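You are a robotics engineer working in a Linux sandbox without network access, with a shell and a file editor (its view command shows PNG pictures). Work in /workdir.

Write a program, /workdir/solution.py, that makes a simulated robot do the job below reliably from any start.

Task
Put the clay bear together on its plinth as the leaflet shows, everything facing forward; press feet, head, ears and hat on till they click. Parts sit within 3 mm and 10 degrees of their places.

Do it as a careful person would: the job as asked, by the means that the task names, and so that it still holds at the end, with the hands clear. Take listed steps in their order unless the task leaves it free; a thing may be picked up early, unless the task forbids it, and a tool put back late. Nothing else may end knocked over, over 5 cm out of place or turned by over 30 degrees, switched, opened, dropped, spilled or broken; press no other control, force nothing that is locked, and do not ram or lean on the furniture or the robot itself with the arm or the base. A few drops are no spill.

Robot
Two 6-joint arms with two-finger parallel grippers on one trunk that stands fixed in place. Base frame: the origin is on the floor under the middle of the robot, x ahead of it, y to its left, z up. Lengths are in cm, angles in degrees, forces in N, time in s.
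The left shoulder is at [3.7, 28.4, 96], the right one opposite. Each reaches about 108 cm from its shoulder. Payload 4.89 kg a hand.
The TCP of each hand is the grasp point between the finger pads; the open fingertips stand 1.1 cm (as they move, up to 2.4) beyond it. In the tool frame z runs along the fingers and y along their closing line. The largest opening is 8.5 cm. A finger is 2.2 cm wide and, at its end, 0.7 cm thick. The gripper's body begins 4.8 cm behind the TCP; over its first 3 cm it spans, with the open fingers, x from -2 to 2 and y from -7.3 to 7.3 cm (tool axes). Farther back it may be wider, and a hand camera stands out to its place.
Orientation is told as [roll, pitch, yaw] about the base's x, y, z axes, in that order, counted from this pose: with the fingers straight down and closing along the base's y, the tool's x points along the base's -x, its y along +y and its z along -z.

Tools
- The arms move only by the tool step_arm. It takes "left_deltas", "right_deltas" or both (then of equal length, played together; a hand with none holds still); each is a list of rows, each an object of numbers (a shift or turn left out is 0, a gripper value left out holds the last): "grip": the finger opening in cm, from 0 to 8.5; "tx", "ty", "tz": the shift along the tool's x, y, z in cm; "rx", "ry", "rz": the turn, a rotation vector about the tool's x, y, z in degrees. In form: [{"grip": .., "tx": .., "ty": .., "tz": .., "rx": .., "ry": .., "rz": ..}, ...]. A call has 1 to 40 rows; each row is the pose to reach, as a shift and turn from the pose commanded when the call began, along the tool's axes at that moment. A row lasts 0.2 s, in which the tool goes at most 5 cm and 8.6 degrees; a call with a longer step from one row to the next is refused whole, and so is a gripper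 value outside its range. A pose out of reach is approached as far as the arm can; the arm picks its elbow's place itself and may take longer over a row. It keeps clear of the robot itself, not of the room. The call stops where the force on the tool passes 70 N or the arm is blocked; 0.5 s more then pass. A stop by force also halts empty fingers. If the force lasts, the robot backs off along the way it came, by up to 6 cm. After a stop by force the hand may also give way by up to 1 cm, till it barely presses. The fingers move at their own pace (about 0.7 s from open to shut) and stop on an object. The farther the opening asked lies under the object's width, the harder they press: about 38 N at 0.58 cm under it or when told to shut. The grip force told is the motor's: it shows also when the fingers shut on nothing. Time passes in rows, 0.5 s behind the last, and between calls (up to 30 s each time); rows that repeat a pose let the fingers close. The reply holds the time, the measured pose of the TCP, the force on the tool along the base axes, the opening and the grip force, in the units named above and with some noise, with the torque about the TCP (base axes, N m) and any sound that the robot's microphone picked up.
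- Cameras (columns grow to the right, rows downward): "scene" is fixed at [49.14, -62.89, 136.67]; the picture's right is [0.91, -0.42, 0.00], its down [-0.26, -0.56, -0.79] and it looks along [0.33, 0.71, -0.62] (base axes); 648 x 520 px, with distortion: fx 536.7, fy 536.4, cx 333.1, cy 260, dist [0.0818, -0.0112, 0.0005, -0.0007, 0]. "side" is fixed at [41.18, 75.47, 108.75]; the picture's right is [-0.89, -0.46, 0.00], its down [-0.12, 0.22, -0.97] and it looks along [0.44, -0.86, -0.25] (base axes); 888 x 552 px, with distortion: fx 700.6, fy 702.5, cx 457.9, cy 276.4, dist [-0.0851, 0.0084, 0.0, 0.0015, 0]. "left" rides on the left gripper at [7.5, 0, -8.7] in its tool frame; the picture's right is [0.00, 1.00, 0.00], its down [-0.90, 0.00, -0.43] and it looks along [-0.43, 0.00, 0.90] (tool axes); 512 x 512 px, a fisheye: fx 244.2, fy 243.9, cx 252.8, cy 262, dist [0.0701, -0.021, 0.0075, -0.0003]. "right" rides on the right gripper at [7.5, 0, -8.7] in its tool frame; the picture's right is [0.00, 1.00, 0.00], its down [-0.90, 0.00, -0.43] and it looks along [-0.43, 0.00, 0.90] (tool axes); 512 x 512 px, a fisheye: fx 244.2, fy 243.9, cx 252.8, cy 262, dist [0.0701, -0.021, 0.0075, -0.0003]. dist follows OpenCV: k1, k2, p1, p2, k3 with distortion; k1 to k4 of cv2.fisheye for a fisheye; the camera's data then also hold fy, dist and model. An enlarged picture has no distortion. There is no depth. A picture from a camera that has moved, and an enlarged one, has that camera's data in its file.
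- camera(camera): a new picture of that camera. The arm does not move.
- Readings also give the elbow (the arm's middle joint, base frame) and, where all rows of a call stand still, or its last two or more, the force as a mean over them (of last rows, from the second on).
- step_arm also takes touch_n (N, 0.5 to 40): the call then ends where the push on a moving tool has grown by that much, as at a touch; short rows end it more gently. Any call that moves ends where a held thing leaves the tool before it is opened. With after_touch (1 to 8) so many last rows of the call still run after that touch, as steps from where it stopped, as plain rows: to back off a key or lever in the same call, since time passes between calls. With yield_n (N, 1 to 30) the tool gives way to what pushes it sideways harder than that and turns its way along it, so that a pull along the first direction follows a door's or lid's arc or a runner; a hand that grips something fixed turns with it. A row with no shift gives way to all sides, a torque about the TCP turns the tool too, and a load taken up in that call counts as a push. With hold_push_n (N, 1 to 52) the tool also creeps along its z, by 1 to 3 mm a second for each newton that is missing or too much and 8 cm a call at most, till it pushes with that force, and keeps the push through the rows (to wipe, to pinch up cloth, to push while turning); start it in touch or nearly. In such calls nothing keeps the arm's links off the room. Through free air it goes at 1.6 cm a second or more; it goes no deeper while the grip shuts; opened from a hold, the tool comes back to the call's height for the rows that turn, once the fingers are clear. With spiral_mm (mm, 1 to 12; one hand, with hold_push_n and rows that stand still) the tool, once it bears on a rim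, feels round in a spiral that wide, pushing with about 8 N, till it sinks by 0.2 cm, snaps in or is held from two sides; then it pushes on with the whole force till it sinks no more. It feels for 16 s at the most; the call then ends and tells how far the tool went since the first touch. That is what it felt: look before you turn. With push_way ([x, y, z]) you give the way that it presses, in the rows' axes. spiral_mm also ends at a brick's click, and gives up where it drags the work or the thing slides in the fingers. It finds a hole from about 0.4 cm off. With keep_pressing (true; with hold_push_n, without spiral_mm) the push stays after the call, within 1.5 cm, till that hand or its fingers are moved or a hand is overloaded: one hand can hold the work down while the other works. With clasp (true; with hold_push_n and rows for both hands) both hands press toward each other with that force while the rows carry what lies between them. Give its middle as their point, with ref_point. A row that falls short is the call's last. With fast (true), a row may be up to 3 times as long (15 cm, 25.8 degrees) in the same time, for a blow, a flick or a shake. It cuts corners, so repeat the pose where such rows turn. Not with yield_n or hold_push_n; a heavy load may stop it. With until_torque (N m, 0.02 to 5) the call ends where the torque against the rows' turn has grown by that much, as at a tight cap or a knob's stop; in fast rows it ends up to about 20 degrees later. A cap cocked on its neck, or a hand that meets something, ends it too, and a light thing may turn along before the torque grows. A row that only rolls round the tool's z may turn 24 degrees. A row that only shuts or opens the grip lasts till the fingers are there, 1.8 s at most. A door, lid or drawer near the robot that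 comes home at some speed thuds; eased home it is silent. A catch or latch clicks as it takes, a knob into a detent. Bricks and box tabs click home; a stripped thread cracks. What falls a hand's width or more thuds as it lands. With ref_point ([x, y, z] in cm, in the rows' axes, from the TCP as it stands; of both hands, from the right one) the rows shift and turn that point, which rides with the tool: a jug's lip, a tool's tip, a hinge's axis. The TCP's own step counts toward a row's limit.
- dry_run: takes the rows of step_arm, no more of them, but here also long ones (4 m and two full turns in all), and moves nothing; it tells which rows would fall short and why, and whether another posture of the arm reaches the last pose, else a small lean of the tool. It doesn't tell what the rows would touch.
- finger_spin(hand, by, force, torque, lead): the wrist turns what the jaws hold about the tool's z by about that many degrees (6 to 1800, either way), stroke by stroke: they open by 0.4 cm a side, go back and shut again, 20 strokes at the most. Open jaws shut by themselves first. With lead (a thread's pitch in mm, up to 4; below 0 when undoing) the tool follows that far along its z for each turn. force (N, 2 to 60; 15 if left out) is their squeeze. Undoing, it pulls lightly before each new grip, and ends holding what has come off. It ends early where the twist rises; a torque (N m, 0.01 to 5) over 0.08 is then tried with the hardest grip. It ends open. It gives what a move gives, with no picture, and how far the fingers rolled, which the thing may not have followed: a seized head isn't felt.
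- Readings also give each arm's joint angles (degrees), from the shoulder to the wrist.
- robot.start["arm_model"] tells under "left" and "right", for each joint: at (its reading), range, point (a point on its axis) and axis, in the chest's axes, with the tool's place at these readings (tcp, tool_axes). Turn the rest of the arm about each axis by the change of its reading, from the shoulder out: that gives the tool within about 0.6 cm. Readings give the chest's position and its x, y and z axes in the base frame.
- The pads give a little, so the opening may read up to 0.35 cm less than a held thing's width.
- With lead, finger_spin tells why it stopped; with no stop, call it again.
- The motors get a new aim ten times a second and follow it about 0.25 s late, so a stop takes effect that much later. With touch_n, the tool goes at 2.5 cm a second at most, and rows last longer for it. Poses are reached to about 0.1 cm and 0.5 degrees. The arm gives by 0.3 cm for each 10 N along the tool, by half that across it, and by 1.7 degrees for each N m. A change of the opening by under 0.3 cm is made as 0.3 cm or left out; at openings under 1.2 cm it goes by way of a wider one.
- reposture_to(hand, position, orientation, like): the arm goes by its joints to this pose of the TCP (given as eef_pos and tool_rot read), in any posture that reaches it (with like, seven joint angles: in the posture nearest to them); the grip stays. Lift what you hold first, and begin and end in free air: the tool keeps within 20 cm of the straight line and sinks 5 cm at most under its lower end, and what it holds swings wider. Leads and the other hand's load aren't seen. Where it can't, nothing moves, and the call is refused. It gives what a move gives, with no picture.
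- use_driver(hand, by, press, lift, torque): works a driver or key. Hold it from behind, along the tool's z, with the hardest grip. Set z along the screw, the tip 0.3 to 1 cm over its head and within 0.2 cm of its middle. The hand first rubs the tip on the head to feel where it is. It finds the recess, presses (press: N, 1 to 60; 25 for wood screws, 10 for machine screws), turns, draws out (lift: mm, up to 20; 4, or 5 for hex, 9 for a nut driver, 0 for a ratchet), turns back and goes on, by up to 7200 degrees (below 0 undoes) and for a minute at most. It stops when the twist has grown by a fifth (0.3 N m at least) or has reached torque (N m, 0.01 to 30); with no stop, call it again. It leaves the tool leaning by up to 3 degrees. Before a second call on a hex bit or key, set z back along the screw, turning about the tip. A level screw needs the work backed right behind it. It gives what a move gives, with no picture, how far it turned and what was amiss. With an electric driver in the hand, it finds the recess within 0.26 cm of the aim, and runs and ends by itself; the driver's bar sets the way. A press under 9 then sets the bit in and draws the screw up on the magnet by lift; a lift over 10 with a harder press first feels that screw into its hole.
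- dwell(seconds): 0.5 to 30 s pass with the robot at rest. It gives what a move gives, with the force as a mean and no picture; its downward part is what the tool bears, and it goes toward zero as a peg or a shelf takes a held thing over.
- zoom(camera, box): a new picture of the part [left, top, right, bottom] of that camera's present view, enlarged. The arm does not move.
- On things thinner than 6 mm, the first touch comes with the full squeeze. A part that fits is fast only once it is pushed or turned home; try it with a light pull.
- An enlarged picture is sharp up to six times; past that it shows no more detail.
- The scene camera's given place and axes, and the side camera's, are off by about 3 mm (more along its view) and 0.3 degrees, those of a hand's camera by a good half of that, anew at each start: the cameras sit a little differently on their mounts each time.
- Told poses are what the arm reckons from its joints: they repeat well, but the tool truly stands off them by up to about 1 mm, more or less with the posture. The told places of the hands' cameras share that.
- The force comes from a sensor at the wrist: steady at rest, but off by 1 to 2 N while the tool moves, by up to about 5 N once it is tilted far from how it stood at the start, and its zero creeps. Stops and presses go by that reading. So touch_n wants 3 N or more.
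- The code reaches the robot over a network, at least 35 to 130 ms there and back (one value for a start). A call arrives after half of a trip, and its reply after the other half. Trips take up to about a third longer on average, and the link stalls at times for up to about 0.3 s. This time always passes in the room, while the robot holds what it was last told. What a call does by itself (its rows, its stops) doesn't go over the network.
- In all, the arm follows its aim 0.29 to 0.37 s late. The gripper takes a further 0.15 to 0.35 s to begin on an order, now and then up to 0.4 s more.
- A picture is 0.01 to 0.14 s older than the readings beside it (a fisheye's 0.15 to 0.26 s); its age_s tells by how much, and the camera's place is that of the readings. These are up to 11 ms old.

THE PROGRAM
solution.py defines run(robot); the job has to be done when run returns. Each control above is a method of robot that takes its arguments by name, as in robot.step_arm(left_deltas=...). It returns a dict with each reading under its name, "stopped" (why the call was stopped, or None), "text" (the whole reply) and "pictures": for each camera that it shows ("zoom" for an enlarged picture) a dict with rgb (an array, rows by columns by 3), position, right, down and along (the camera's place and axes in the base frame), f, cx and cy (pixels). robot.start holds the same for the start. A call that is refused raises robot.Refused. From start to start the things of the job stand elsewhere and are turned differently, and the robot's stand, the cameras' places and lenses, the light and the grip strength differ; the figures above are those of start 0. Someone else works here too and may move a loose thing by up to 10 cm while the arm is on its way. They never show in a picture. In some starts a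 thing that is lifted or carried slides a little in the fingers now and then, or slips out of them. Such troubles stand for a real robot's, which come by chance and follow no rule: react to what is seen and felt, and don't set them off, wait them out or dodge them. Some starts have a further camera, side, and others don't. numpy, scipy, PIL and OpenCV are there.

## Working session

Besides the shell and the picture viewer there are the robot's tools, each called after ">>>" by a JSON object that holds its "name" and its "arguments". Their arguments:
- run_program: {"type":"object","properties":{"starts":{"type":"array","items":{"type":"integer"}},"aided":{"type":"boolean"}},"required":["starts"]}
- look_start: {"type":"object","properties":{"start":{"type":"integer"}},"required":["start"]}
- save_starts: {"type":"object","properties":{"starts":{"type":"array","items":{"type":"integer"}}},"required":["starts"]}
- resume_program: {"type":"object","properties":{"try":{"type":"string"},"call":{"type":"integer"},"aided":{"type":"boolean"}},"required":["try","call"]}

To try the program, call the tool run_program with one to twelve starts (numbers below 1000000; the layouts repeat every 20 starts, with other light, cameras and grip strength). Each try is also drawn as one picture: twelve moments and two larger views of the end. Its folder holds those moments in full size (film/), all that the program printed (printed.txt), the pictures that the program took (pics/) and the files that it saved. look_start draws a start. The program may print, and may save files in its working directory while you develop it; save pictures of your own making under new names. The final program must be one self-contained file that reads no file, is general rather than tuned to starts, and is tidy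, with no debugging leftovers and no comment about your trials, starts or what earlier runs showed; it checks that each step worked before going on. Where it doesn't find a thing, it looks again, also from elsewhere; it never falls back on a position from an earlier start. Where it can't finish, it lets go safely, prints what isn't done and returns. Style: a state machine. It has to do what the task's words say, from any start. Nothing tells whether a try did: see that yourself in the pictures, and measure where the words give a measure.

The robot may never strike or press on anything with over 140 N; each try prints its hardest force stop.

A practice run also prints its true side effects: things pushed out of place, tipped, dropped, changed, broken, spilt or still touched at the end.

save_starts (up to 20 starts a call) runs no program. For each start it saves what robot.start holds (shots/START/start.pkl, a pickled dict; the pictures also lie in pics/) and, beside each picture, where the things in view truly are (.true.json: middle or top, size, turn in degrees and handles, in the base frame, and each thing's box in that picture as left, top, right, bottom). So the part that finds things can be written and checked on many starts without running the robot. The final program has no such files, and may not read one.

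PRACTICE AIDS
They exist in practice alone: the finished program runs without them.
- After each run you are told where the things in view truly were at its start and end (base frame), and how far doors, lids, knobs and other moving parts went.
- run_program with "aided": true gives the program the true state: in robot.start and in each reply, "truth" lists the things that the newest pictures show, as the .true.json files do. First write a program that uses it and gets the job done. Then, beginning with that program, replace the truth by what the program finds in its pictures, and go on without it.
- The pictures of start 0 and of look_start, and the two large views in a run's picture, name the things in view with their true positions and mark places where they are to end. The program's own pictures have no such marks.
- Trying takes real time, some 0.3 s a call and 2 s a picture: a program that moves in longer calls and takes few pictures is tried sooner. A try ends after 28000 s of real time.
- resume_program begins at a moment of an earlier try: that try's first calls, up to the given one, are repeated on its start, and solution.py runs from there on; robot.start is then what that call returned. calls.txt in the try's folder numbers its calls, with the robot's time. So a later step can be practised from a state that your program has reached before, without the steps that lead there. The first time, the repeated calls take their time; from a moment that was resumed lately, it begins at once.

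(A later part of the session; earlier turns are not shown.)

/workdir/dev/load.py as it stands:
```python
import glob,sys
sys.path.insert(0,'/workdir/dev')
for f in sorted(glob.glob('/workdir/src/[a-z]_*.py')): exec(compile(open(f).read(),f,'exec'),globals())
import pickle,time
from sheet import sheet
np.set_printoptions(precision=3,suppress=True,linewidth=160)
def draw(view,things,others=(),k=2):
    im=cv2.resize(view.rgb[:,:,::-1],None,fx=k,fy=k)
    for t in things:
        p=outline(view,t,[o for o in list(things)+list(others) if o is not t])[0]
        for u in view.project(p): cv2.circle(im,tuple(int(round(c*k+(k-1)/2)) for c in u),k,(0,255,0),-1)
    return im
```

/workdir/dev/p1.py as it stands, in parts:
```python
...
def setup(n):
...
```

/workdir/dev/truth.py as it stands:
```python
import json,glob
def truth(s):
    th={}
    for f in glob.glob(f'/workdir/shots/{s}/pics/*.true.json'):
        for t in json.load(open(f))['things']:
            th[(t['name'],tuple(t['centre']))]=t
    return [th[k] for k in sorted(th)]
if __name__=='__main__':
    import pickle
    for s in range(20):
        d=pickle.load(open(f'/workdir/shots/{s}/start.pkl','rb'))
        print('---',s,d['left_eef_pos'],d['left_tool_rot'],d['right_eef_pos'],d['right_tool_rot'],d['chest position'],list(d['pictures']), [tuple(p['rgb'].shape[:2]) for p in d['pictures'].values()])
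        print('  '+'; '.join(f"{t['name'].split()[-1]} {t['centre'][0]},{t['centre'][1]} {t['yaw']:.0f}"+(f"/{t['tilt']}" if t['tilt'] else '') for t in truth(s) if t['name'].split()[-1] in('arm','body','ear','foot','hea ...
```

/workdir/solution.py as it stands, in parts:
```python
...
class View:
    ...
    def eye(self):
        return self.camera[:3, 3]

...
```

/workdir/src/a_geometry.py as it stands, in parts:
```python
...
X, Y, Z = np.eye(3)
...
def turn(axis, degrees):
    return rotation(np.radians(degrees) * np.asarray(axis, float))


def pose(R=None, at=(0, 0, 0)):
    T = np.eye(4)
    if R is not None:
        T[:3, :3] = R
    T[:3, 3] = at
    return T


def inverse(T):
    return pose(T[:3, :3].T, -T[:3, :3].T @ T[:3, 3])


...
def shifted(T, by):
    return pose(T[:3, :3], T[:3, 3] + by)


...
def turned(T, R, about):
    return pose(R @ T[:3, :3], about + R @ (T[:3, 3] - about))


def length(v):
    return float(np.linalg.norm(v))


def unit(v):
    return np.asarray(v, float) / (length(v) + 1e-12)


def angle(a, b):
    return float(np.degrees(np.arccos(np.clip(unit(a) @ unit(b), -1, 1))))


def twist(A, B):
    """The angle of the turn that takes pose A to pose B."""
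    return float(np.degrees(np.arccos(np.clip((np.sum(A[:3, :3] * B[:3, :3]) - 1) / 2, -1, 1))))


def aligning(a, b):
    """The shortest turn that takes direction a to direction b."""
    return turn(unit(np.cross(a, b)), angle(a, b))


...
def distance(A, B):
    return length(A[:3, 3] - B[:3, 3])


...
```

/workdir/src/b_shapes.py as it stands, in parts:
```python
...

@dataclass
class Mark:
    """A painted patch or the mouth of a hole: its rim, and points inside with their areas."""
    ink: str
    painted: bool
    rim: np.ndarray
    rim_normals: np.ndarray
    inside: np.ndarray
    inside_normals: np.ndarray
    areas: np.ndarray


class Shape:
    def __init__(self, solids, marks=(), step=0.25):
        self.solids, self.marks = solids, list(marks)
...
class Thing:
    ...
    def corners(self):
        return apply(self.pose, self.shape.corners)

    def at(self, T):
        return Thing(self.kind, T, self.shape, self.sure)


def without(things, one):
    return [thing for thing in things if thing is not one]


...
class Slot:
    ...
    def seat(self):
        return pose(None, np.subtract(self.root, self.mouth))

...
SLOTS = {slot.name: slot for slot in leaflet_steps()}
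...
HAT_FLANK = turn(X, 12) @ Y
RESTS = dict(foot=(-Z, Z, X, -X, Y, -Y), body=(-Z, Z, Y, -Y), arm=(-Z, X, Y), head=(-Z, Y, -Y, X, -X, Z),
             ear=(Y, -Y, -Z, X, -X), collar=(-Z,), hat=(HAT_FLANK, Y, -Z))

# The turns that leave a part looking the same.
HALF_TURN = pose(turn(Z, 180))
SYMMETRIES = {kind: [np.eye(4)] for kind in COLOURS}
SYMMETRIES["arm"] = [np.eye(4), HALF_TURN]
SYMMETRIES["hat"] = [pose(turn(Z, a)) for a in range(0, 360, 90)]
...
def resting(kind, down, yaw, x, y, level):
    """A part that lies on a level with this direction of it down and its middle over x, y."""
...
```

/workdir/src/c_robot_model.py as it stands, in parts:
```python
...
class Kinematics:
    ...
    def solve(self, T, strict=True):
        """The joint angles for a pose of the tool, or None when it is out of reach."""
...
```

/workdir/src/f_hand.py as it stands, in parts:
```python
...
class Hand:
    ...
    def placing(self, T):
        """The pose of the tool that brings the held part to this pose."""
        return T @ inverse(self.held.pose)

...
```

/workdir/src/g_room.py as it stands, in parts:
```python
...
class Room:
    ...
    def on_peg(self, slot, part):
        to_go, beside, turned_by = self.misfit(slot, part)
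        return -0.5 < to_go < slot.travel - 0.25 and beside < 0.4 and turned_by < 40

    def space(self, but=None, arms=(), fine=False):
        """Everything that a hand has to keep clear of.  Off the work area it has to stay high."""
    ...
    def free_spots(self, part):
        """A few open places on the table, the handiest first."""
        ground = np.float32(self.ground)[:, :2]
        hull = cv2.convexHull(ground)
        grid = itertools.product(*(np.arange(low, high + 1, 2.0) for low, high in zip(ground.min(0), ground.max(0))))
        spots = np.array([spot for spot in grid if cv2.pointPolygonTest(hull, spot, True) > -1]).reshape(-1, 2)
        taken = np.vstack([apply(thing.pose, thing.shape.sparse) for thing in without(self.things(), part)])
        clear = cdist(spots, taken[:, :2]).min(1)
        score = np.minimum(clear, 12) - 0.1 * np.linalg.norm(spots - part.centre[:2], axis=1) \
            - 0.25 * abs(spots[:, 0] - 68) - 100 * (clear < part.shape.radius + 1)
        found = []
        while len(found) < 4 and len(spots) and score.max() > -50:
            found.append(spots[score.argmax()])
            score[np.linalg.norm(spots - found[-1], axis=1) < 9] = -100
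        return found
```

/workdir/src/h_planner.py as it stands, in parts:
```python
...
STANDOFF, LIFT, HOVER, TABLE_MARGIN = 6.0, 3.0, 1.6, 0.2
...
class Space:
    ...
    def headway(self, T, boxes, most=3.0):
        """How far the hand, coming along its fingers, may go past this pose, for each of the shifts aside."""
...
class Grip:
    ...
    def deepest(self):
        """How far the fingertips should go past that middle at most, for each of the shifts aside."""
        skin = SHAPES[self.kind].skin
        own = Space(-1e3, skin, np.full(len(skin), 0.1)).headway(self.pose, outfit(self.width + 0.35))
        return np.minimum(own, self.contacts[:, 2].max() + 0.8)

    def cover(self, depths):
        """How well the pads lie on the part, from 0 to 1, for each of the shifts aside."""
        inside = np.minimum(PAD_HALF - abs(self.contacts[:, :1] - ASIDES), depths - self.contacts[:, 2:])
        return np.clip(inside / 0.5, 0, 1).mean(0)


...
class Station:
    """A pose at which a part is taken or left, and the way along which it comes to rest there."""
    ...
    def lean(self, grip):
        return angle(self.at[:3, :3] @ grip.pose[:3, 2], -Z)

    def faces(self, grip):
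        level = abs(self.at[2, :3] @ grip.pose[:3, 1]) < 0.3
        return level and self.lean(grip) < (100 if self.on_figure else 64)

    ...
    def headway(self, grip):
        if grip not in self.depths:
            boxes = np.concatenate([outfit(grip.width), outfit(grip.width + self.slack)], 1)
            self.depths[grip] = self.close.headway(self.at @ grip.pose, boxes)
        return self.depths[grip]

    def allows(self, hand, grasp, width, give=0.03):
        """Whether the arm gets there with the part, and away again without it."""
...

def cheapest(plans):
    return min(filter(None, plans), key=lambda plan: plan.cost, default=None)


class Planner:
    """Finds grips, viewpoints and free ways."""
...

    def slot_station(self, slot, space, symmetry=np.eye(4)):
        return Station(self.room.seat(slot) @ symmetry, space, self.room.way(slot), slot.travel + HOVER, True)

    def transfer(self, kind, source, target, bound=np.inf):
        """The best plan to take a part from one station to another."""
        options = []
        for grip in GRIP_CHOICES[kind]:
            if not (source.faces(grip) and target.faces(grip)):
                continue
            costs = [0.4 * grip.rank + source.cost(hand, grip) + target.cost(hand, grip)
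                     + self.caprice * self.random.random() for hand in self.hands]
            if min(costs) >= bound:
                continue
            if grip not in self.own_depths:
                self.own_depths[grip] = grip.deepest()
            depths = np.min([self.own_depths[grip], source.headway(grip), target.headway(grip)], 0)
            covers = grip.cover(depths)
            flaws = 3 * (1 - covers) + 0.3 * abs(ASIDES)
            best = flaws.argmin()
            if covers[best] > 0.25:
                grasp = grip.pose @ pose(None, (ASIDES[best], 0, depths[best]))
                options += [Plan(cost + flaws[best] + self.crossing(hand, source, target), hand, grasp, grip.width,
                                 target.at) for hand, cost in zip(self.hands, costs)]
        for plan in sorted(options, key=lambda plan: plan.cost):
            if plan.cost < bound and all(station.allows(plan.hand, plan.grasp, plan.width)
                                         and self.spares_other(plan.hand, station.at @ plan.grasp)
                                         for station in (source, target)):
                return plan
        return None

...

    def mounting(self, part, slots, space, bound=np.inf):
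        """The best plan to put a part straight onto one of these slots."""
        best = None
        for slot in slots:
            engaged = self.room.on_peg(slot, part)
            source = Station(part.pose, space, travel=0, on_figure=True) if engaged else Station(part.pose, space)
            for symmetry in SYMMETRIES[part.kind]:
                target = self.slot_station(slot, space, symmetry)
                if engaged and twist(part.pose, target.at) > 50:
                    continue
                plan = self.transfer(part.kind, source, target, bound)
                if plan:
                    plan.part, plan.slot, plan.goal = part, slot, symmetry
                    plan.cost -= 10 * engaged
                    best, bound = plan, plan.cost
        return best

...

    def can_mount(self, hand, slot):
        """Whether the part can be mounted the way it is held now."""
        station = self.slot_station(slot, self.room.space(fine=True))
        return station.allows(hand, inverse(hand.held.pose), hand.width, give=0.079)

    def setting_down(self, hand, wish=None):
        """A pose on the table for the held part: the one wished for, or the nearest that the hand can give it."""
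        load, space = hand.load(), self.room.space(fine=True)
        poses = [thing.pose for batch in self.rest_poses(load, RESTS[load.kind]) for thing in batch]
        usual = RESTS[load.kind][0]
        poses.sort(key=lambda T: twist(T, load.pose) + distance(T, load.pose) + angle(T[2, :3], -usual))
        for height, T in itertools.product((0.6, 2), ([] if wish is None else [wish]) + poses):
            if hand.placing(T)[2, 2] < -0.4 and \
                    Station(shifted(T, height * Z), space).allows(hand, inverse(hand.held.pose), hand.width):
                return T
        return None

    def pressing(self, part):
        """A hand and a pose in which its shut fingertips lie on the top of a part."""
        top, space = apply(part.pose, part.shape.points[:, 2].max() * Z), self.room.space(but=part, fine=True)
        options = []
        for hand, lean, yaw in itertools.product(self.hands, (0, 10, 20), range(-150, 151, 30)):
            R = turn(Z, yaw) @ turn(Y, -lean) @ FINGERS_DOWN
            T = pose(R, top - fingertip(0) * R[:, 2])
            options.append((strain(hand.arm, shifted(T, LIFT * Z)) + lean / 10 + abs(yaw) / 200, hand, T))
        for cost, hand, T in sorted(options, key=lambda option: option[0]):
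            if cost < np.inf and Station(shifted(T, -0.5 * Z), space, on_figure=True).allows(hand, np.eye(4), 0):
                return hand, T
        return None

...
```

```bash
    if w is not None: h.readings[h.side+'_width']=w
def play(room,H,say=print):
    P=Planner(room,H); moves=0
    while room.due() and moves<22:
        t=time.time(); p=P.next_move(); t1=time.time(); moves+=1
        if not p: say('  NO PLAN',room.due()[0].name); return False,moves
        h=p.hand; o=P.other(h); put(o,o.rest,8.5); G=p.part.pose@p.grasp
        r1=P.route(h,backed(G,STANDOFF),p.width+1); put(h,shifted(G,LIFT*Z),p.width); room.loose.remove(p.part)
        if p.slot:
            h.held=p.part.at(inverse(p.grasp)@inverse(p.goal)); S=P.sighting(h,p.slot); T=h.placing(room.seat(p.slot)); ok=P.can_mount(h,p.slot)
            r2=S is not None and P.route(h,S,p.width)
            if S is not None: put(h,S)
            r3=P.route(h,shifted(T,-(p.slot.travel+HOVER)*room.way(p.slot)),p.width)
            room.mounted[p.slot.name]=inverse(room.plinth.pose)@room.seat(p.slot)
        else:
            h.held=p.part.at(inverse(p.grasp)); T=h.placing(p.goal); r2=r3=P.route(h,shifted(T,LIFT*Z),p.width); room.loose.append(p.part.at(p.goal)); S=T; ok=True
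        h.held=None; put(h,backed(T,STANDOFF),p.width+.5)
        tip=apply(p.grasp,fingertip(p.width)*Z)
        say(f"  {p.slot.name if p.slot else 'RESTAGE '+p.part.kind:12s} {h.side:5s} c={p.cost:.1f} w={p.width} lean {angle(G[:3,2],-Z):.0f}/{angle(T[:3,2],-Z):.0f} tip {tip.round(2)} cam_z {T[2,0]:.1f} q {h.arm.solve(G).round()[[2,4,5]]} {h.arm.solve(T).round()[[2,4,5]]} rows {[len(r) if r else 'FAIL' for r in (r1,r2,r3)]} {'' if ok else 'CANT'} {t1-t:.1f}s {time.time()-t1:.1f}s")
    return not room.due(),moves
if __name__=='__main__':
    for n in map(int,sys.argv[1:]):
        room,H=setup(n); print('start',n,room.plinth.pose[:2,3],[(l.pose[:2,3].round(1).tolist(),round(bearing(l.pose[:3,0]))) for l in room.leaflets]); play(room,H)
EOF
time python3 dev/p1.py 0 1
```

```text
start 0 [81.8 -4. ] [([100.0, 1.0], -94)]
  left foot    left  c=0.8 w=2.6 lean 0/0 tip [ 0.  -0.   0.2] cam_z 0.0 q [40. 90. 10.] [  44.   90. -155.] rows [36, 41, 4]  0.4s 0.2s
  right foot   left  c=1.4 w=2.6 lean 15/15 tip [0.   0.69 0.48] cam_z -0.3 q [ 33.  76. -68.] [67. 96. 23.] rows [27, 20, 13]  0.1s 0.1s
  body         left  c=0.2 w=4.8 lean 15/15 tip [0.38 0.   2.37] cam_z -0.3 q [  65.   76. -105.] [ 46.  76. -71.] rows [29, 14, 4]  0.2s 0.1s
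  right arm    left  c=0.2 w=2.25 lean 8/8 tip [-0.25  0.    1.1 ] cam_z 0.1 q [83. 89. 11.] [ 47.  83. 108.] rows [18, 23, 4]  0.5s 0.1s
  left arm     left  c=0.7 w=2.25 lean 8/8 tip [0.57 0.   1.07] cam_z 0.1 q [  51.   95. -136.] [ 31.  83. 113.] rows [40, 46, 15]  0.2s 0.2s
  collar       right c=1.0 w=4.2 lean 0/0 tip [0.  0.  0.2] cam_z 0.0 q [  47.   90. -159.] [47. 90. 17.] rows [35, 32, 4]  0.1s 0.1s
  head         right c=0.0 w=4.6 lean 0/0 tip [0.  0.  1.4] cam_z 0.0 q [ 82.  90. 117.] [ 46.  90. 107.] rows [19, 11, 4]  0.2s 0.1s
  left ear     right c=2.8 w=1.97 lean 8/83 tip [0.   0.36 1.86] cam_z -1.0 q [101.  97. -84.] [ 85. 113.   3.] rows [38, 32, 3]  0.5s 0.2sTraceback (most recent call last):
  File "/workdir/dev/p1.py", line 45, in <module>
    room,H=setup(n); print('start',n,room.plinth.pose[:2,3],[(l.pose[:2,3].round(1).tolist(),round(bearing(l.pose[:3,0]))) for l in room.leaflets]); play(room,H)
                                                                                                                                                     ~~~~^^^^^^^^
  File "/workdir/dev/p1.py", line 27, in play
    t=time.time(); p=P.next_move(); t1=time.time(); moves+=1
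                     ~~~~~~~~~~~^^
  File "/workdir/src/h_planner.py", line 250, in next_move
    plan = cheapest([plan] + [self.restaging(part, slots, spaces[part]) for part in parts])
                              ~~~~~~~~~~~~~~^^^^^^^^^^^^^^^^^^^^^^^^^^^
  File "/workdir/src/h_planner.py", line 230, in restaging
    for batch in self.rest_poses(part, RESTS[part.kind]):
                 ~~~~~~~~~~~~~~~^^^^^^^^^^^^^^^^^^^^^^^^
  File "/workdir/src/h_planner.py", line 222, in rest_poses
    spots = self.room.free_spots(part)
  File "/workdir/src/g_room.py", line 74, in free_spots
    hull = cv2.convexHull(ground)
cv2.error: OpenCV(4.12.0) /io/opencv/modules/imgproc/src/convhull.cpp:143: error: (-215:Assertion failed) total >= 0 && (depth == CV_32F || depth == CV_32S) in function 'convexHull'


real	0m4.843s
user	0m4.816s
sys	0m0.148s
```

```bash
cd /workdir && sed -i 's/ground = np.float32(self.ground)\[:, :2\]/ground = np.float32([place[:2] for place in self.ground])/' src/g_room.py && time python3 dev/p1.py 0 1 2 3 2>&1 | cut -c1-170
```

```text
start 0 [81.8 -4. ] [([100.0, 1.0], -94)]
  left foot    left  c=0.8 w=2.6 lean 0/0 tip [ 0.  -0.   0.2] cam_z 0.0 q [40. 90. 10.] [  44.   90. -155.] rows [36, 41, 4]  0.4s 0.2s
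  right foot   left  c=1.4 w=2.6 lean 15/15 tip [0.   0.69 0.48] cam_z -0.3 q [ 33.  76. -68.] [67. 96. 23.] rows [27, 20, 13]  0.1s 0.1s
  body         left  c=0.2 w=4.8 lean 15/15 tip [0.38 0.   2.37] cam_z -0.3 q [  65.   76. -105.] [ 46.  76. -71.] rows [29, 14, 4]  0.2s 0.1s
  right arm    left  c=0.2 w=2.25 lean 8/8 tip [-0.25  0.    1.1 ] cam_z 0.1 q [83. 89. 11.] [ 47.  83. 108.] rows [18, 23, 4]  0.5s 0.1s
  left arm     left  c=0.7 w=2.25 lean 8/8 tip [0.57 0.   1.07] cam_z 0.1 q [  51.   95. -136.] [ 31.  83. 113.] rows [40, 46, 15]  0.2s 0.2s
  collar       right c=1.0 w=4.2 lean 0/0 tip [0.  0.  0.2] cam_z 0.0 q [  47.   90. -159.] [47. 90. 17.] rows [35, 32, 4]  0.1s 0.1s
  head         right c=0.0 w=4.6 lean 0/0 tip [0.  0.  1.4] cam_z 0.0 q [ 82.  90. 117.] [ 46.  90. 107.] rows [19, 11, 4]  0.2s 0.1s
  left ear     right c=2.8 w=1.97 lean 8/83 tip [0.   0.36 1.86] cam_z -1.0 q [101.  97. -84.] [ 85. 113.   3.] rows [38, 32, 3]  0.5s 0.2s
  RESTAGE ear  right c=3.1 w=1.97 lean 0/0 tip [0.   0.47 1.  ] cam_z 0.0 q [ 76.  90. 150.] [94. 90. 99.] rows [41, 18, 18]  2.6s 0.2s
  right ear    right c=2.9 w=1.97 lean 8/83 tip [0.   0.33 1.86] cam_z -1.0 q [ 91.  97. -77.] [ 79. 116.   4.] rows [30, 35, 3]  0.1s 0.3s
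  RESTAGE hat  right c=3.5 w=1.8 lean 5/8 tip [0.   0.56 0.82] cam_z -0.1 q [ 66.  92. -20.] [100.  83. -90.] rows [32, 13, 13]  9.9s 0.1s
  hat          right c=3.4 w=1.8 lean 15/75 tip [0.   0.42 1.16] cam_z 1.0 q [ 94. 105. 100.] [72. 15. 88.] rows [30, 21, 13]  0.2s 0.2s
start 1 [66.8 -4. ] [([87.2, 5.4], -86), ([86.3, -75.8], -90)]
  left foot    right c=0.5 w=2.6 lean 0/0 tip [0.  0.  0.2] cam_z 0.0 q [120.  90.  43.] [93. 90. 21.] rows [21, 14, 13]  0.7s 0.1s
  right foot   right c=0.5 w=2.6 lean 0/0 tip [0.  0.  0.2] cam_z 0.0 q [99. 90. 58.] [88. 90. 24.] rows [13, 15, 9]  0.2s 0.1s
  body         left  c=0.2 w=4.8 lean 0/0 tip [0.  0.  2.3] cam_z 0.0 q [111.  90. -45.] [ 73.  90. -63.] rows [20, 21, 4]  0.2s 0.1s
  right arm    left  c=0.1 w=2.25 lean 0/0 tip [-0.3  0.   1. ] cam_z 0.0 q [102.  90. -72.] [ 78.  90. -66.] rows [21, 17, 9]  0.7s 0.1s
  left arm     left  c=0.2 w=2.25 lean 0/0 tip [0.3 0.  1. ] cam_z 0.0 q [ 57.  90. 143.] [ 67.  90. 119.] rows [36, 17, 9]  0.3s 0.2s
  collar       left  c=0.8 w=4.2 lean 0/0 tip [ 0.  -0.   0.2] cam_z 0.0 q [106.  90.   6.] [  71.   90. -153.] rows [23, 30, 4]  0.1s 0.2s
  head         right c=0.1 w=4.6 lean 0/0 tip [0.  0.  1.4] cam_z 0.0 q [ 90.  90. 147.] [ 81.  90. 111.] rows [32, 15, 5]  0.2s 0.2s
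  left ear     right c=2.8 w=1.97 lean 8/83 tip [0.   0.36 1.86] cam_z -1.0 q [97. 85. 43.] [106. 120.   4.] rows [20, 28, 3]  0.4s 0.3s
  RESTAGE ear  left  c=3.4 w=1.97 lean 0/0 tip [0.   0.47 0.7 ] cam_z 0.0 q [86. 90. 39.] [ 94.  90. -77.] rows [30, 20, 20]  2.5s 0.1s
  right ear    left  c=2.9 w=1.97 lean 8/83 tip [0.   0.33 1.86] cam_z -1.0 q [98. 83. 99.] [ 96. 127.   6.] rows [30, 34, 3]  0.1s 0.3s
  RESTAGE hat  right c=3.7 w=1.8 lean 5/8 tip [0.   0.56 0.82] cam_z 0.1 q [116.  87. -39.] [102.  83.  91.] rows [25, 34, 34]  12.4s 0.0s
  hat          right c=3.4 w=1.8 lean 15/75 tip [0.   0.42 1.16] cam_z 1.0 q [ 96. 105. 101.] [103.  15.  87.] rows [6, 27, 15]  0.2s 0.2s
start 2 [76.8  1. ] []
  right foot   left  c=0.5 w=2.6 lean 0/0 tip [0.  0.  0.2] cam_z 0.0 q [  87.   90. -102.] [71. 90. 20.] rows [27, 24, 14]  0.5s 0.1s
  left foot    left  c=1.6 w=3.2 lean 8/8 tip [-0.05  0.    0.34] cam_z 0.1 q [35. 83. 77.] [ 60.  97. -64.] rows [22, 40, 3]  0.1s 0.2s
  body         left  c=0.0 w=4.8 lean 0/0 tip [-0.   0.   2.3] cam_z 0.0 q [85. 90. -9.] [ 58.  90. 111.] rows [21, 19, 4]  0.2s 0.1s
  right arm    left  c=0.1 w=2.25 lean 0/0 tip [-0.3  0.   1. ] cam_z 0.0 q [79. 90.  9.] [ 63.  90. -72.] rows [27, 14, 9]  0.6s 0.1s
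  left arm     left  c=0.2 w=2.25 lean 8/8 tip [-0.57  0.    1.07] cam_z 0.1 q [ 50.  86. 147.] [ 57.  83. 111.] rows [41, 19, 14]  0.1s 0.1s
  collar       right c=0.8 w=4.2 lean 0/0 tip [0.  0.  0.2] cam_z 0.0 q [ 77.  90. 135.] [53. 90. 22.] rows [34, 26, 4]  0.1s 0.1s
  head         right c=0.0 w=4.6 lean 0/0 tip [0.  0.  1.4] cam_z 0.0 q [103.  90. 100.] [ 52.  90. 112.] rows [18, 16, 4]  0.2s 0.1s
  left ear     right c=2.8 w=1.97 lean 8/83 tip [0.   0.36 1.86] cam_z -1.0 q [ 91.  97. -84.] [ 86. 119.   4.] rows [39, 34, 3]  0.4s 0.2s
  right ear    right c=3.1 w=1.97 lean 8/83 tip [0.   0.36 1.86] cam_z -1.0 q [  75.   95. -133.] [ 80. 123.   5.] rows [40, 36, 3]  0.1s 0.2s
  RESTAGE hat  right c=3.5 w=1.8 lean 5/8 tip [0.   0.56 0.82] cam_z 0.1 q [81. 94. 95.] [97. 83. 98.] rows [37, 5, 5]  11.7s 0.1s
  hat          right c=3.5 w=1.8 lean 15/75 tip [0.   0.42 1.16] cam_z 1.0 q [ 88. 104. 108.] [ 80.  15. 103.] rows [6, 26, 14]  0.2s 0.2s
start 3 [71.8  1. ] [([85.4, 5.4], -89)]
  right foot   left  c=0.5 w=2.6 lean 0/0 tip [0.  0.  0.2] cam_z 0.0 q [ 94.  90. -94.] [81. 90. 22.] rows [23, 23, 14]  0.5s 0.1s
  left foot    left  c=0.4 w=2.6 lean 0/0 tip [0.  0.  0.2] cam_z 0.0 q [116.  90. -73.] [76. 90. 25.] rows [19, 24, 13]  0.2s 0.1s
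  body         left  c=0.0 w=4.8 lean 0/0 tip [0.  0.  2.3] cam_z 0.0 q [ 90.  90. 154.] [ 69.  90. -68.] rows [33, 46, 4]  0.2s 0.2s
  right arm    left  c=0.1 w=2.25 lean 0/0 tip [0.3 0.  1. ] cam_z 0.0 q [123.  90.  -8.] [ 74.  90. -71.] rows [15, 19, 9]  0.7s 0.1s
  left arm     right c=0.2 w=2.25 lean 0/0 tip [0.3 0.  1. ] cam_z 0.0 q [103.  90.   1.] [ 72.  90. -69.] rows [24, 14, 14]  0.3s 0.1s
  collar       right c=0.7 w=4.2 lean 0/0 tip [0.  0.  0.2] cam_z 0.0 q [ 123.   90. -123.] [65. 90. 23.] rows [16, 27, 4]  0.1s 0.1s
  head         right c=0.0 w=4.6 lean 0/0 tip [0.  0.  1.4] cam_z 0.0 q [ 82.  90. 103.] [ 64.  90. 113.] rows [17, 12, 5]  0.2s 0.1s
  left ear     right c=2.8 w=1.97 lean 8/83 tip [0.   0.36 1.86] cam_z -1.0 q [  95.   94. -145.] [ 94. 122.   5.] rows [49, 43, 3]  0.4s 0.3s
  right ear    left  c=3.2 w=1.97 lean 8/83 tip [0.   0.36 1.86] cam_z -1.0 q [  45.   96. -125.] [ 96. 120.   4.] rows [49, 40, 3]  0.1s 0.3s
  RESTAGE hat  right c=3.7 w=1.8 lean 5/8 tip [0.   0.56 0.82] cam_z 0.1 q [111.  94.  80.] [104.  83.  86.] rows [26, 5, 5]  9.7s 0.0s
  hat          right c=3.4 w=1.8 lean 15/75 tip [0.   0.42 1.16] cam_z 1.0 q [100. 105.  97.] [ 90.  15. 104.] rows [6, 20, 14]  0.2s 0.2s
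real	1m9.199s
user	1m8.934s
sys	0m0.444s
```

```bash
cd /workdir && cat > dev/p2.py <<'EOF'
__name__='x'
exec(open('/workdir/dev/p1.py').read())
room,H=setup(0)
print(H[0].arm.limits, H[0].arm.aside,H[0].arm.link,H[0].arm.tool, H[0].robot.start['arm_model']['left']['range'])
for px,py in((66.8,-4),(66.8,6),(71.8,11),(71.8,-9),(76.8,-9),(76.8,1),(81.8,-4),(81.8,11)):
    out=[]
    for h in H:
        for e in (0,7.5,15):
            z=np.array([0,-h.outward*np.cos(np.radians(e)),-np.sin(np.radians(e))]); x=unit(Z-z*(Z@z)); R=np.array([x,np.cross(z,x),z]).T
            T=pose(R,np.array([px+.4,py,73.5+14])-2*z); out.append(h.arm.solve(T,False).round()[[3,4,5]].astype(int).tolist())
    print(px,py,out)
for g in GRIP_CHOICES['hat'][:0]: pass
part=[p for p in room.loose if p.kind=='hat'][0]
for n in list(SLOTS)[:-1]: room.mounted[n]=inverse(room.plinth.pose)@room.seat(SLOTS[n])
room.loose=[part]; P=Planner(room,H); sp=room.space(but=part,fine=True); src=Station(part.pose,sp); tg=P.slot_station(SLOTS['hat'],sp,SYMMETRIES['hat'][1])
for g in GRIP_CHOICES['hat'][:48]:
    if src.faces(g) and tg.faces(g):
        d=np.min([g.deepest(),src.headway(g),tg.headway(g)],0); c=g.cover(d); print(round(src.lean(g)),round(tg.lean(g)),c.max().round(2),ASIDES[c.argmax()].round(1),d[c.argmax()].round(2))
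EOF
python3 dev/p2.py
```

```text
[[-165.  165.]
 [ -90.  107.]
 [  14.  156.]
 [ -61.  268.]
 [  14.  164.]
 [-171.  171.]] 13.406218482607198 9.9941310775514 24.208534268421637 [[-170.0, 170.0], [-95.0, 112.0], [0.0, 0.0], [2.0, 164.0], [-66.0, 273.0], [-170.0, 170.0], [-175.0, 175.0]]
66.8 -4 [[235, 6, 180], [189, 10, 129], [171, 16, 114], [43, 2, 0], [138, 8, 80], [143, 15, 87]]
66.8 6 [[43, 3, 0], [122, 8, 67], [135, 15, 80], [234, 8, 180], [196, 11, 137], [175, 17, 120]]
71.8 11 [[38, 8, 0], [91, 10, 45], [113, 16, 65], [223, 11, 180], [196, 14, 147], [176, 19, 129]]
71.8 -9 [[225, 10, 180], [193, 12, 143], [173, 18, 125], [38, 6, 0], [101, 9, 53], [120, 16, 71]]
76.8 -9 [[215, 9, 180], [185, 12, 141], [165, 18, 123], [31, 5, 0], [98, 9, 55], [116, 16, 73]]
76.8 1 [[221, 1, 180], [149, 8, 100], [142, 15, 97], [220, 3, 180], [160, 8, 111], [148, 15, 103]]
81.8 -4 [[206, 5, 180], [164, 9, 123], [148, 16, 110], [21, 1, 0], [123, 8, 82], [127, 15, 88]]
81.8 11 [[23, 7, 0], [85, 10, 50], [106, 16, 68], [193, 10, 180], [178, 12, 143], [159, 18, 125]]
57 45 0.0 -0.9 -15.74
49 53 0.0 -0.9 -13.87
42 60 0.0 -0.9 -2.06
35 68 0.0 -0.9 -2.44
27 75 0.07 0.5 0.02
20 83 0.45 0.5 0.22
12 90 0.6 0.6 0.33
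5 97 0.1 0.8 0.07
```

```bash
cd /workdir && python3 - <<'EOF'
p='src/b_shapes.py'; s=open(p).read()
s=s.replace('''             ear=(Y, -Y, -Z, X, -X), collar=(-Z,), hat=(HAT_FLANK, Y, -Z))
''','''             ear=(Y, -Y, -Z, X, -X), collar=(-Z,), hat=(HAT_FLANK, Y, -Z))

# Those on which it is safe to lay it down.
STEADY = dict(foot=(-Z, X, -X), body=(-Z, Y, -Y), arm=(-Z, X), head=(-Z, Y, -Y), ear=(-Z, Y), collar=(-Z,),
              hat=(-Z, HAT_FLANK))
''')
open(p,'w').write(s)
p='src/h_planner.py'; s=open(p).read()
a=s.index('@dataclass\nclass Plan:'); b=s.index('def cheapest')
s=s[:a]+'''@dataclass
class Plan:
    """Which hand takes which part, how, and where to: onto a slot, or else to another place on the table."""
    cost: float
    hand: Hand
    grasp: np.ndarray  # the pose of the tool in the part's frame
    width: float
    goal: np.ndarray  # the pose of the part when it is let go
    part: Thing = None
    slot: Slot = None
    symmetry: np.ndarray = None


'''+s[b:]
a=s.index('    def slot_station('); b=s.index('    def transfer(')
s=s[:a]+'''    def slot_station(self, slot, space, symmetry=np.eye(4)):
        return Station(self.room.seat(slot) @ symmetry, space, self.room.way(slot), slot.travel + HOVER, True)

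'''+s[b:]
a=s.index('    def mounting('); b=s.index('    def can_mount(')
s=s[:a]+'''    def mounting(self, part, targets, space, bound=np.inf):
        """The best plan to put a part straight onto one of the targets, or home if it is on its peg already."""
        best, lying = None, Station(part.pose, space)
        for slot, symmetry, target in targets:
            engaged = self.room.on_peg(slot, part)
            if engaged and twist(part.pose, target.at) > 50:
                continue
            source = Station(part.pose, space, travel=0, on_figure=True) if engaged else lying
            plan = self.transfer(part.kind, source, target, bound + 10 * engaged)
            if plan:
                plan.part, plan.slot, plan.symmetry, plan.cost = part, slot, symmetry, plan.cost - 10 * engaged
                best, bound = plan, plan.cost
        return best

    def rest_poses(self, part, spot):
        """The steady poses of a part on a spot, each with the pose to let it go in: a small one rights itself."""
        for down, yaw in itertools.product(STEADY[part.kind], range(0, 360, 30)):
            lying = resting(part.kind, down, yaw, *spot, self.room.level)
            yield lying, lying.pose
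            for tilt in (-18, 18) if part.kind in ("hat", "ear") and down @ Z < -0.99 else ():
                tilted = lying.at(lying.pose @ pose(turn(X, tilt)))
                yield lying, shifted(tilted.pose, (self.room.level - tilted.corners[:, 2].min()) * Z)

    def restaging(self, part, targets, space):
        """The best plan to lay a part down so that it can be mounted from there, or at least stands more upright."""
        best, source, tilt = None, Station(part.pose, space), angle(part.pose[:3, 2], Z)
        for spot in self.room.free_spots(part):
            for lying, release in self.rest_poses(part, spot):
                move = self.transfer(part.kind, source, Station(release, space), best.cost if best else np.inf)
                if not move:
                    continue
                onward = self.mounting(lying, targets, space, best.cost - move.cost if best else np.inf)
                if onward or angle(lying.pose[:3, 2], Z) < tilt - 30 or not targets:
                    move.part = part
                    move.cost += twist(release, lying.pose) / 50 + (onward.cost if onward else 20 * bool(targets))
                    best = cheapest([best, move])
            if best and best.cost < 7:
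                break
        return best

    def next_move(self):
        """Mount a part that is due; else lay it down better; else take a neighbour out of its way."""
        room, slots = self.room, self.room.due()
        parts = [part for part in room.loose if part.kind == slots[0].kind]
        spaces = {part: room.space(but=part, fine=True) for part in room.loose}
        targets = {part: [(slot, S, self.slot_station(slot, spaces[part], S))
                          for slot in slots for S in SYMMETRIES[part.kind]] for part in parts}
        plan = cheapest(self.mounting(part, targets[part], spaces[part]) for part in parts)
        if not plan or plan.cost > 4.5:
            plan = cheapest([plan] + [self.restaging(part, targets[part], spaces[part]) for part in parts])
        neighbours = sorted(((length(other.centre - part.centre), other) for part in parts
                             for other in without(room.loose, part)), key=lambda pair: pair[0])
        for apart, other in neighbours:
            if not plan and apart < 14:
                plan = self.restaging(other, [], spaces[other])
        return plan

'''+s[b:]
a=s.index('    def setting_down('); b=s.index('    def pressing(')
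s=s[:a]+'''    def setting_down(self, hand, wish=None):
        """A pose on the table for the held part: the one wished for, or the nearest that the hand can give it."""
        load, space = hand.load(), self.room.space(fine=True)
        poses = [release for spot in self.room.free_spots(load) for _, release in self.rest_poses(load, spot)]
        poses.sort(key=lambda T: twist(T, load.pose) + distance(T, load.pose) + angle(T[:3, 2], Z))
        for height, T in itertools.product((0.4, 2), ([] if wish is None else [wish]) + poses):
            if hand.placing(T)[2, 2] < -0.35 and \\
                    Station(shifted(T, height * Z), space).allows(hand, inverse(hand.held.pose), hand.width):
                return T
        return None

'''+s[b:]
open(p,'w').write(s)
p='dev/p1.py'; s=open(p).read()
s=s.replace("inverse(p.grasp)@inverse(p.goal)","inverse(p.grasp)@inverse(p.symmetry)").replace("room.loose.append(p.part.at(p.goal))","room.loose.append(settled(p.part.at(p.goal),73.5))")
open(p,'w').write(s)
p='src/b_shapes.py'; s=open(p).read()
s=s.rstrip('\n')+'''


def settled(thing, level):
    """A part that is let go on a level, once it has tipped onto its nearest side."""
    down = min(RESTS.get(thing.kind, [-Z]), key=lambda down: thing.pose[2, :3] @ down)
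    pivot = thing.corners[thing.corners[:, 2].argmin()]
    thing = thing.at(turned(thing.pose, aligning(thing.pose[:3, :3] @ down, -Z), pivot))
    return thing.at(shifted(thing.pose, (level - thing.corners[:, 2].min()) * Z))


'''
open(p,'w').write(s)
EOF
time python3 dev/p1.py 0 8 14 2>&1 | cut -c1-170
```

```text
start 0 [81.8 -4. ] [([100.0, 1.0], -94)]
  left foot    left  c=0.8 w=2.6 lean 0/0 tip [ 0.  -0.   0.2] cam_z 0.0 q [40. 90. 10.] [  44.   90. -155.] rows [36, 41, 4]  0.4s 0.2s
  right foot   left  c=1.4 w=2.6 lean 15/15 tip [0.   0.69 0.48] cam_z -0.3 q [ 33.  76. -68.] [67. 96. 23.] rows [27, 20, 13]  0.1s 0.1s
  body         left  c=0.2 w=4.8 lean 15/15 tip [0.38 0.   2.37] cam_z -0.3 q [  65.   76. -105.] [ 46.  76. -71.] rows [29, 14, 4]  0.2s 0.1s
  right arm    left  c=0.2 w=2.25 lean 8/8 tip [-0.25  0.    1.1 ] cam_z 0.1 q [83. 89. 11.] [ 47.  83. 108.] rows [18, 23, 4]  0.5s 0.1s
  left arm     left  c=0.7 w=2.25 lean 8/8 tip [0.57 0.   1.07] cam_z 0.1 q [  51.   95. -136.] [ 31.  83. 113.] rows [40, 46, 15]  0.1s 0.1s
  collar       right c=1.0 w=4.2 lean 0/0 tip [0.  0.  0.2] cam_z 0.0 q [  47.   90. -159.] [47. 90. 17.] rows [35, 32, 4]  0.0s 0.1s
  head         right c=0.0 w=4.6 lean 0/0 tip [0.  0.  1.4] cam_z 0.0 q [ 82.  90. 117.] [ 46.  90. 107.] rows [19, 11, 4]  0.2s 0.1s
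  left ear     right c=2.8 w=1.97 lean 8/83 tip [0.   0.36 1.86] cam_z -1.0 q [101.  97. -84.] [ 85. 113.   3.] rows [38, 32, 3]  0.4s 0.2s
  RESTAGE ear  right c=3.1 w=1.97 lean 0/0 tip [0.   0.47 1.  ] cam_z 0.0 q [ 76.  90. 150.] [94. 90. 99.] rows [41, 18, 18]  2.4s 0.2s
  right ear    right c=2.9 w=1.97 lean 8/83 tip [0.   0.33 1.86] cam_z -1.0 q [ 91.  97. -77.] [ 79. 116.   4.] rows [30, 35, 3]  0.1s 0.2s
  NO PLAN hat
start 8 [76.8 -9. ] [([97.1, -25.8], -87)]
  right foot   left  c=0.6 w=2.6 lean 0/0 tip [ 0.  -0.   0.2] cam_z 0.0 q [ 56.  90. -65.] [  57.   90. -153.] rows [35, 25, 4]  0.4s 0.1s
  left foot    left  c=2.9 w=3.2 lean 15/15 tip [-0.69  0.    0.48] cam_z -0.3 q [ 20.  86. -13.] [ 30. 103. 124.] rows [35, 30, 13]  0.0s 0.2s
  body         left  c=0.2 w=4.8 lean 8/8 tip [0.2  0.   2.32] cam_z 0.1 q [100.  83. 102.] [ 47.  83. 115.] rows [26, 14, 4]  0.2s 0.2s
  right arm    left  c=0.2 w=2.25 lean 0/0 tip [-0.3  0.   1. ] cam_z 0.0 q [71. 90.  3.] [ 47.  90. -65.] rows [27, 18, 9]  0.6s 0.1s
  left arm     left  c=1.2 w=2.25 lean 15/15 tip [0.89 0.   1.31] cam_z 0.3 q [ 30.  78. 127.] [ 45.  76. 116.] rows [37, 18, 3]  0.2s 0.1s
  collar       right c=0.8 w=4.2 lean 0/0 tip [0.  0.  0.2] cam_z 0.0 q [  97.   90. -120.] [67. 90. 15.] rows [22, 26, 4]  0.1s 0.1s
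  head         right c=0.0 w=4.6 lean 0/0 tip [0.  0.  1.4] cam_z 0.0 q [  78.   90. -124.] [ 66.  90. 105.] rows [22, 39, 5]  0.2s 0.2s
  left ear     right c=2.8 w=1.97 lean 8/83 tip [0.   0.36 1.86] cam_z -1.0 q [ 109.   95. -137.] [ 98. 110.   3.] rows [48, 40, 3]  0.2s 0.2s
  right ear    right c=2.8 w=1.97 lean 8/83 tip [0.   0.36 1.86] cam_z -1.0 q [58. 91. -5.] [ 94. 114.   3.] rows [36, 33, 3]  0.1s 0.3s
  NO PLAN hat
start 14 [81.8 -4. ] [([101.0, -74.0], -94)]
  left foot    left  c=0.6 w=2.6 lean 0/0 tip [ 0.  -0.   0.2] cam_z 0.0 q [104.  90.  -7.] [  44.   90. -155.] rows [22, 36, 4]  0.3s 0.1s
  right foot   left  c=0.6 w=2.6 lean 0/0 tip [ 0.  -0.   0.2] cam_z 0.0 q [62. 90. 16.] [  52.   90. -158.] rows [40, 40, 4]  0.1s 0.2s
  body         left  c=0.2 w=4.8 lean 15/15 tip [0.38 0.   2.37] cam_z -0.3 q [ 56. 104. 116.] [ 46.  76. -71.] rows [54, 41, 4]  0.1s 0.2s
  right arm    left  c=0.2 w=2.25 lean 8/8 tip [0.25 0.   1.1 ] cam_z 0.1 q [72. 89. 10.] [ 47.  83. 108.] rows [24, 18, 4]  0.7s 0.2s
  left arm     left  c=0.7 w=2.25 lean 8/8 tip [0.57 0.   1.07] cam_z -0.1 q [ 84.  84. -55.] [ 31.  83. -67.] rows [29, 27, 4]  0.2s 0.1s
  collar       right c=0.8 w=4.2 lean 0/0 tip [0.  0.  0.2] cam_z 0.0 q [  82.   90. -131.] [47. 90. 17.] rows [31, 33, 4]  0.1s 0.2s
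  head         right c=0.0 w=4.6 lean 0/0 tip [0.  0.  1.4] cam_z 0.0 q [103.  90. -39.] [ 46.  90. 107.] rows [14, 27, 4]  0.1s 0.1s
  left ear     right c=3.0 w=1.97 lean 8/83 tip [0.   0.36 1.86] cam_z -1.0 q [ 62.  83. 117.] [ 85. 113.   3.] rows [15, 37, 3]  0.3s 0.3s
  right ear    right c=3.3 w=1.97 lean 8/83 tip [0.   0.36 1.86] cam_z -1.0 q [32. 83. 75.] [ 79. 116.   4.] rows [40, 40, 3]  0.1s 0.4s
  RESTAGE hat  right c=5.1 w=1.8 lean 57/27 tip [ 0.   -0.12  0.44] cam_z -0.5 q [118.  43. 137.] [102.  63. -91.] rows [40, 44, 44]  3.3s 0.1s
  hat          right c=0.5 w=1.8 lean 0/0 tip [ 0.  -0.   0.2] cam_z 0.0 q [ 95.  90. 100.] [ 43.  90. 107.] rows [31, 15, 4]  0.3s 0.1s
real	0m29.767s
user	0m29.525s
sys	0m0.314s
```

```bash
cd /workdir && cat > dev/p2.py <<'EOF'
__name__='x'
exec(open('/workdir/dev/p1.py').read())
room,H=setup(0); room.loose=[]; sp=room.space(fine=True)
for kind,down in(('hat',HAT_FLANK),('ear',Y)):
  part=resting(kind,down,0,60,-20,73.5); src=Station(part.pose,sp)
  for tilt in(-24,-18,-12,0,12,18,24):
    t=resting(kind,-Z,0,60,-20,73.5); t=t.at(t.pose@pose(turn(X,tilt))); tg=Station(shifted(t.pose,(73.5-t.corners[:,2].min())*Z),sp); out=[]
    for g in GRIP_CHOICES[kind][:96]:
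        if src.lean(g)<75 and tg.lean(g)<75:
            d=np.min([g.deepest(),src.headway(g),tg.headway(g)],0); c=g.cover(d)
            if c.max()>.1: out.append(f"{src.lean(g):.0f}/{tg.lean(g):.0f}{'u' if (part.pose@g.pose)[2,0]>0 else 'd'} c{c.max():.2f} d{d[c.argmax()]:.2f}")
    print(kind,tilt,out)
EOF
python3 dev/p2.py
```

```text
hat -24 ['42/36d c0.23 d0.11', '35/44d c0.26 d0.13', '27/51d c0.35 d0.17', '20/59d c0.59 d0.29', '12/66d c0.61 d0.38', '35/44u c0.26 d0.13', '42/36u c0.23 d0.11', '49/29u c0.42 d0.21', '57/21u c0.58 d0.29', '64/14u c0.80 d0.47']
hat -18 ['35/50d c0.13 d0.05', '27/57d c0.25 d0.12', '20/65d c0.52 d0.26', '49/35u c0.19 d0.07', '57/27u c0.30 d0.14', '64/20u c0.53 d0.27']
hat -12 ['27/63d c0.14 d0.07', '57/33u c0.11 d-0.02', '64/26u c0.24 d0.08']
hat 0 []
hat 12 []
hat 18 []
hat 24 []
ear -24 ['45/21d c0.48 d0.26', '38/29d c0.36 d0.18', '30/36d c0.21 d0.11', '23/44d c0.20 d0.10', '15/51d c0.36 d0.18', '8/59d c0.61 d0.30', '0/66u c0.86 d0.47', '23/44u c0.20 d0.10', '30/36u c0.21 d0.11', '38/29u c0.36 d0.18', '45/21u c0.48 d0.26', '52/14u c0.51 d0.38', '60/6u c0.54 d0.42']
ear -18 ['45/27d c0.33 d0.16', '38/35d c0.13 d0.06', '23/50d c0.11 d0.05', '15/57d c0.33 d0.17', '8/65d c0.60 d0.30', '38/35u c0.13 d0.06', '45/27u c0.33 d0.16', '52/20u c0.48 d0.33', '60/12u c0.54 d0.42']
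ear -12 ['45/33d c0.13 d0.04', '15/63d c0.28 d0.14', '45/33u c0.13 d0.04', '52/26u c0.30 d0.15', '60/18u c0.49 d0.34']
ear 0 []
ear 12 []
ear 18 []
ear 24 []
```

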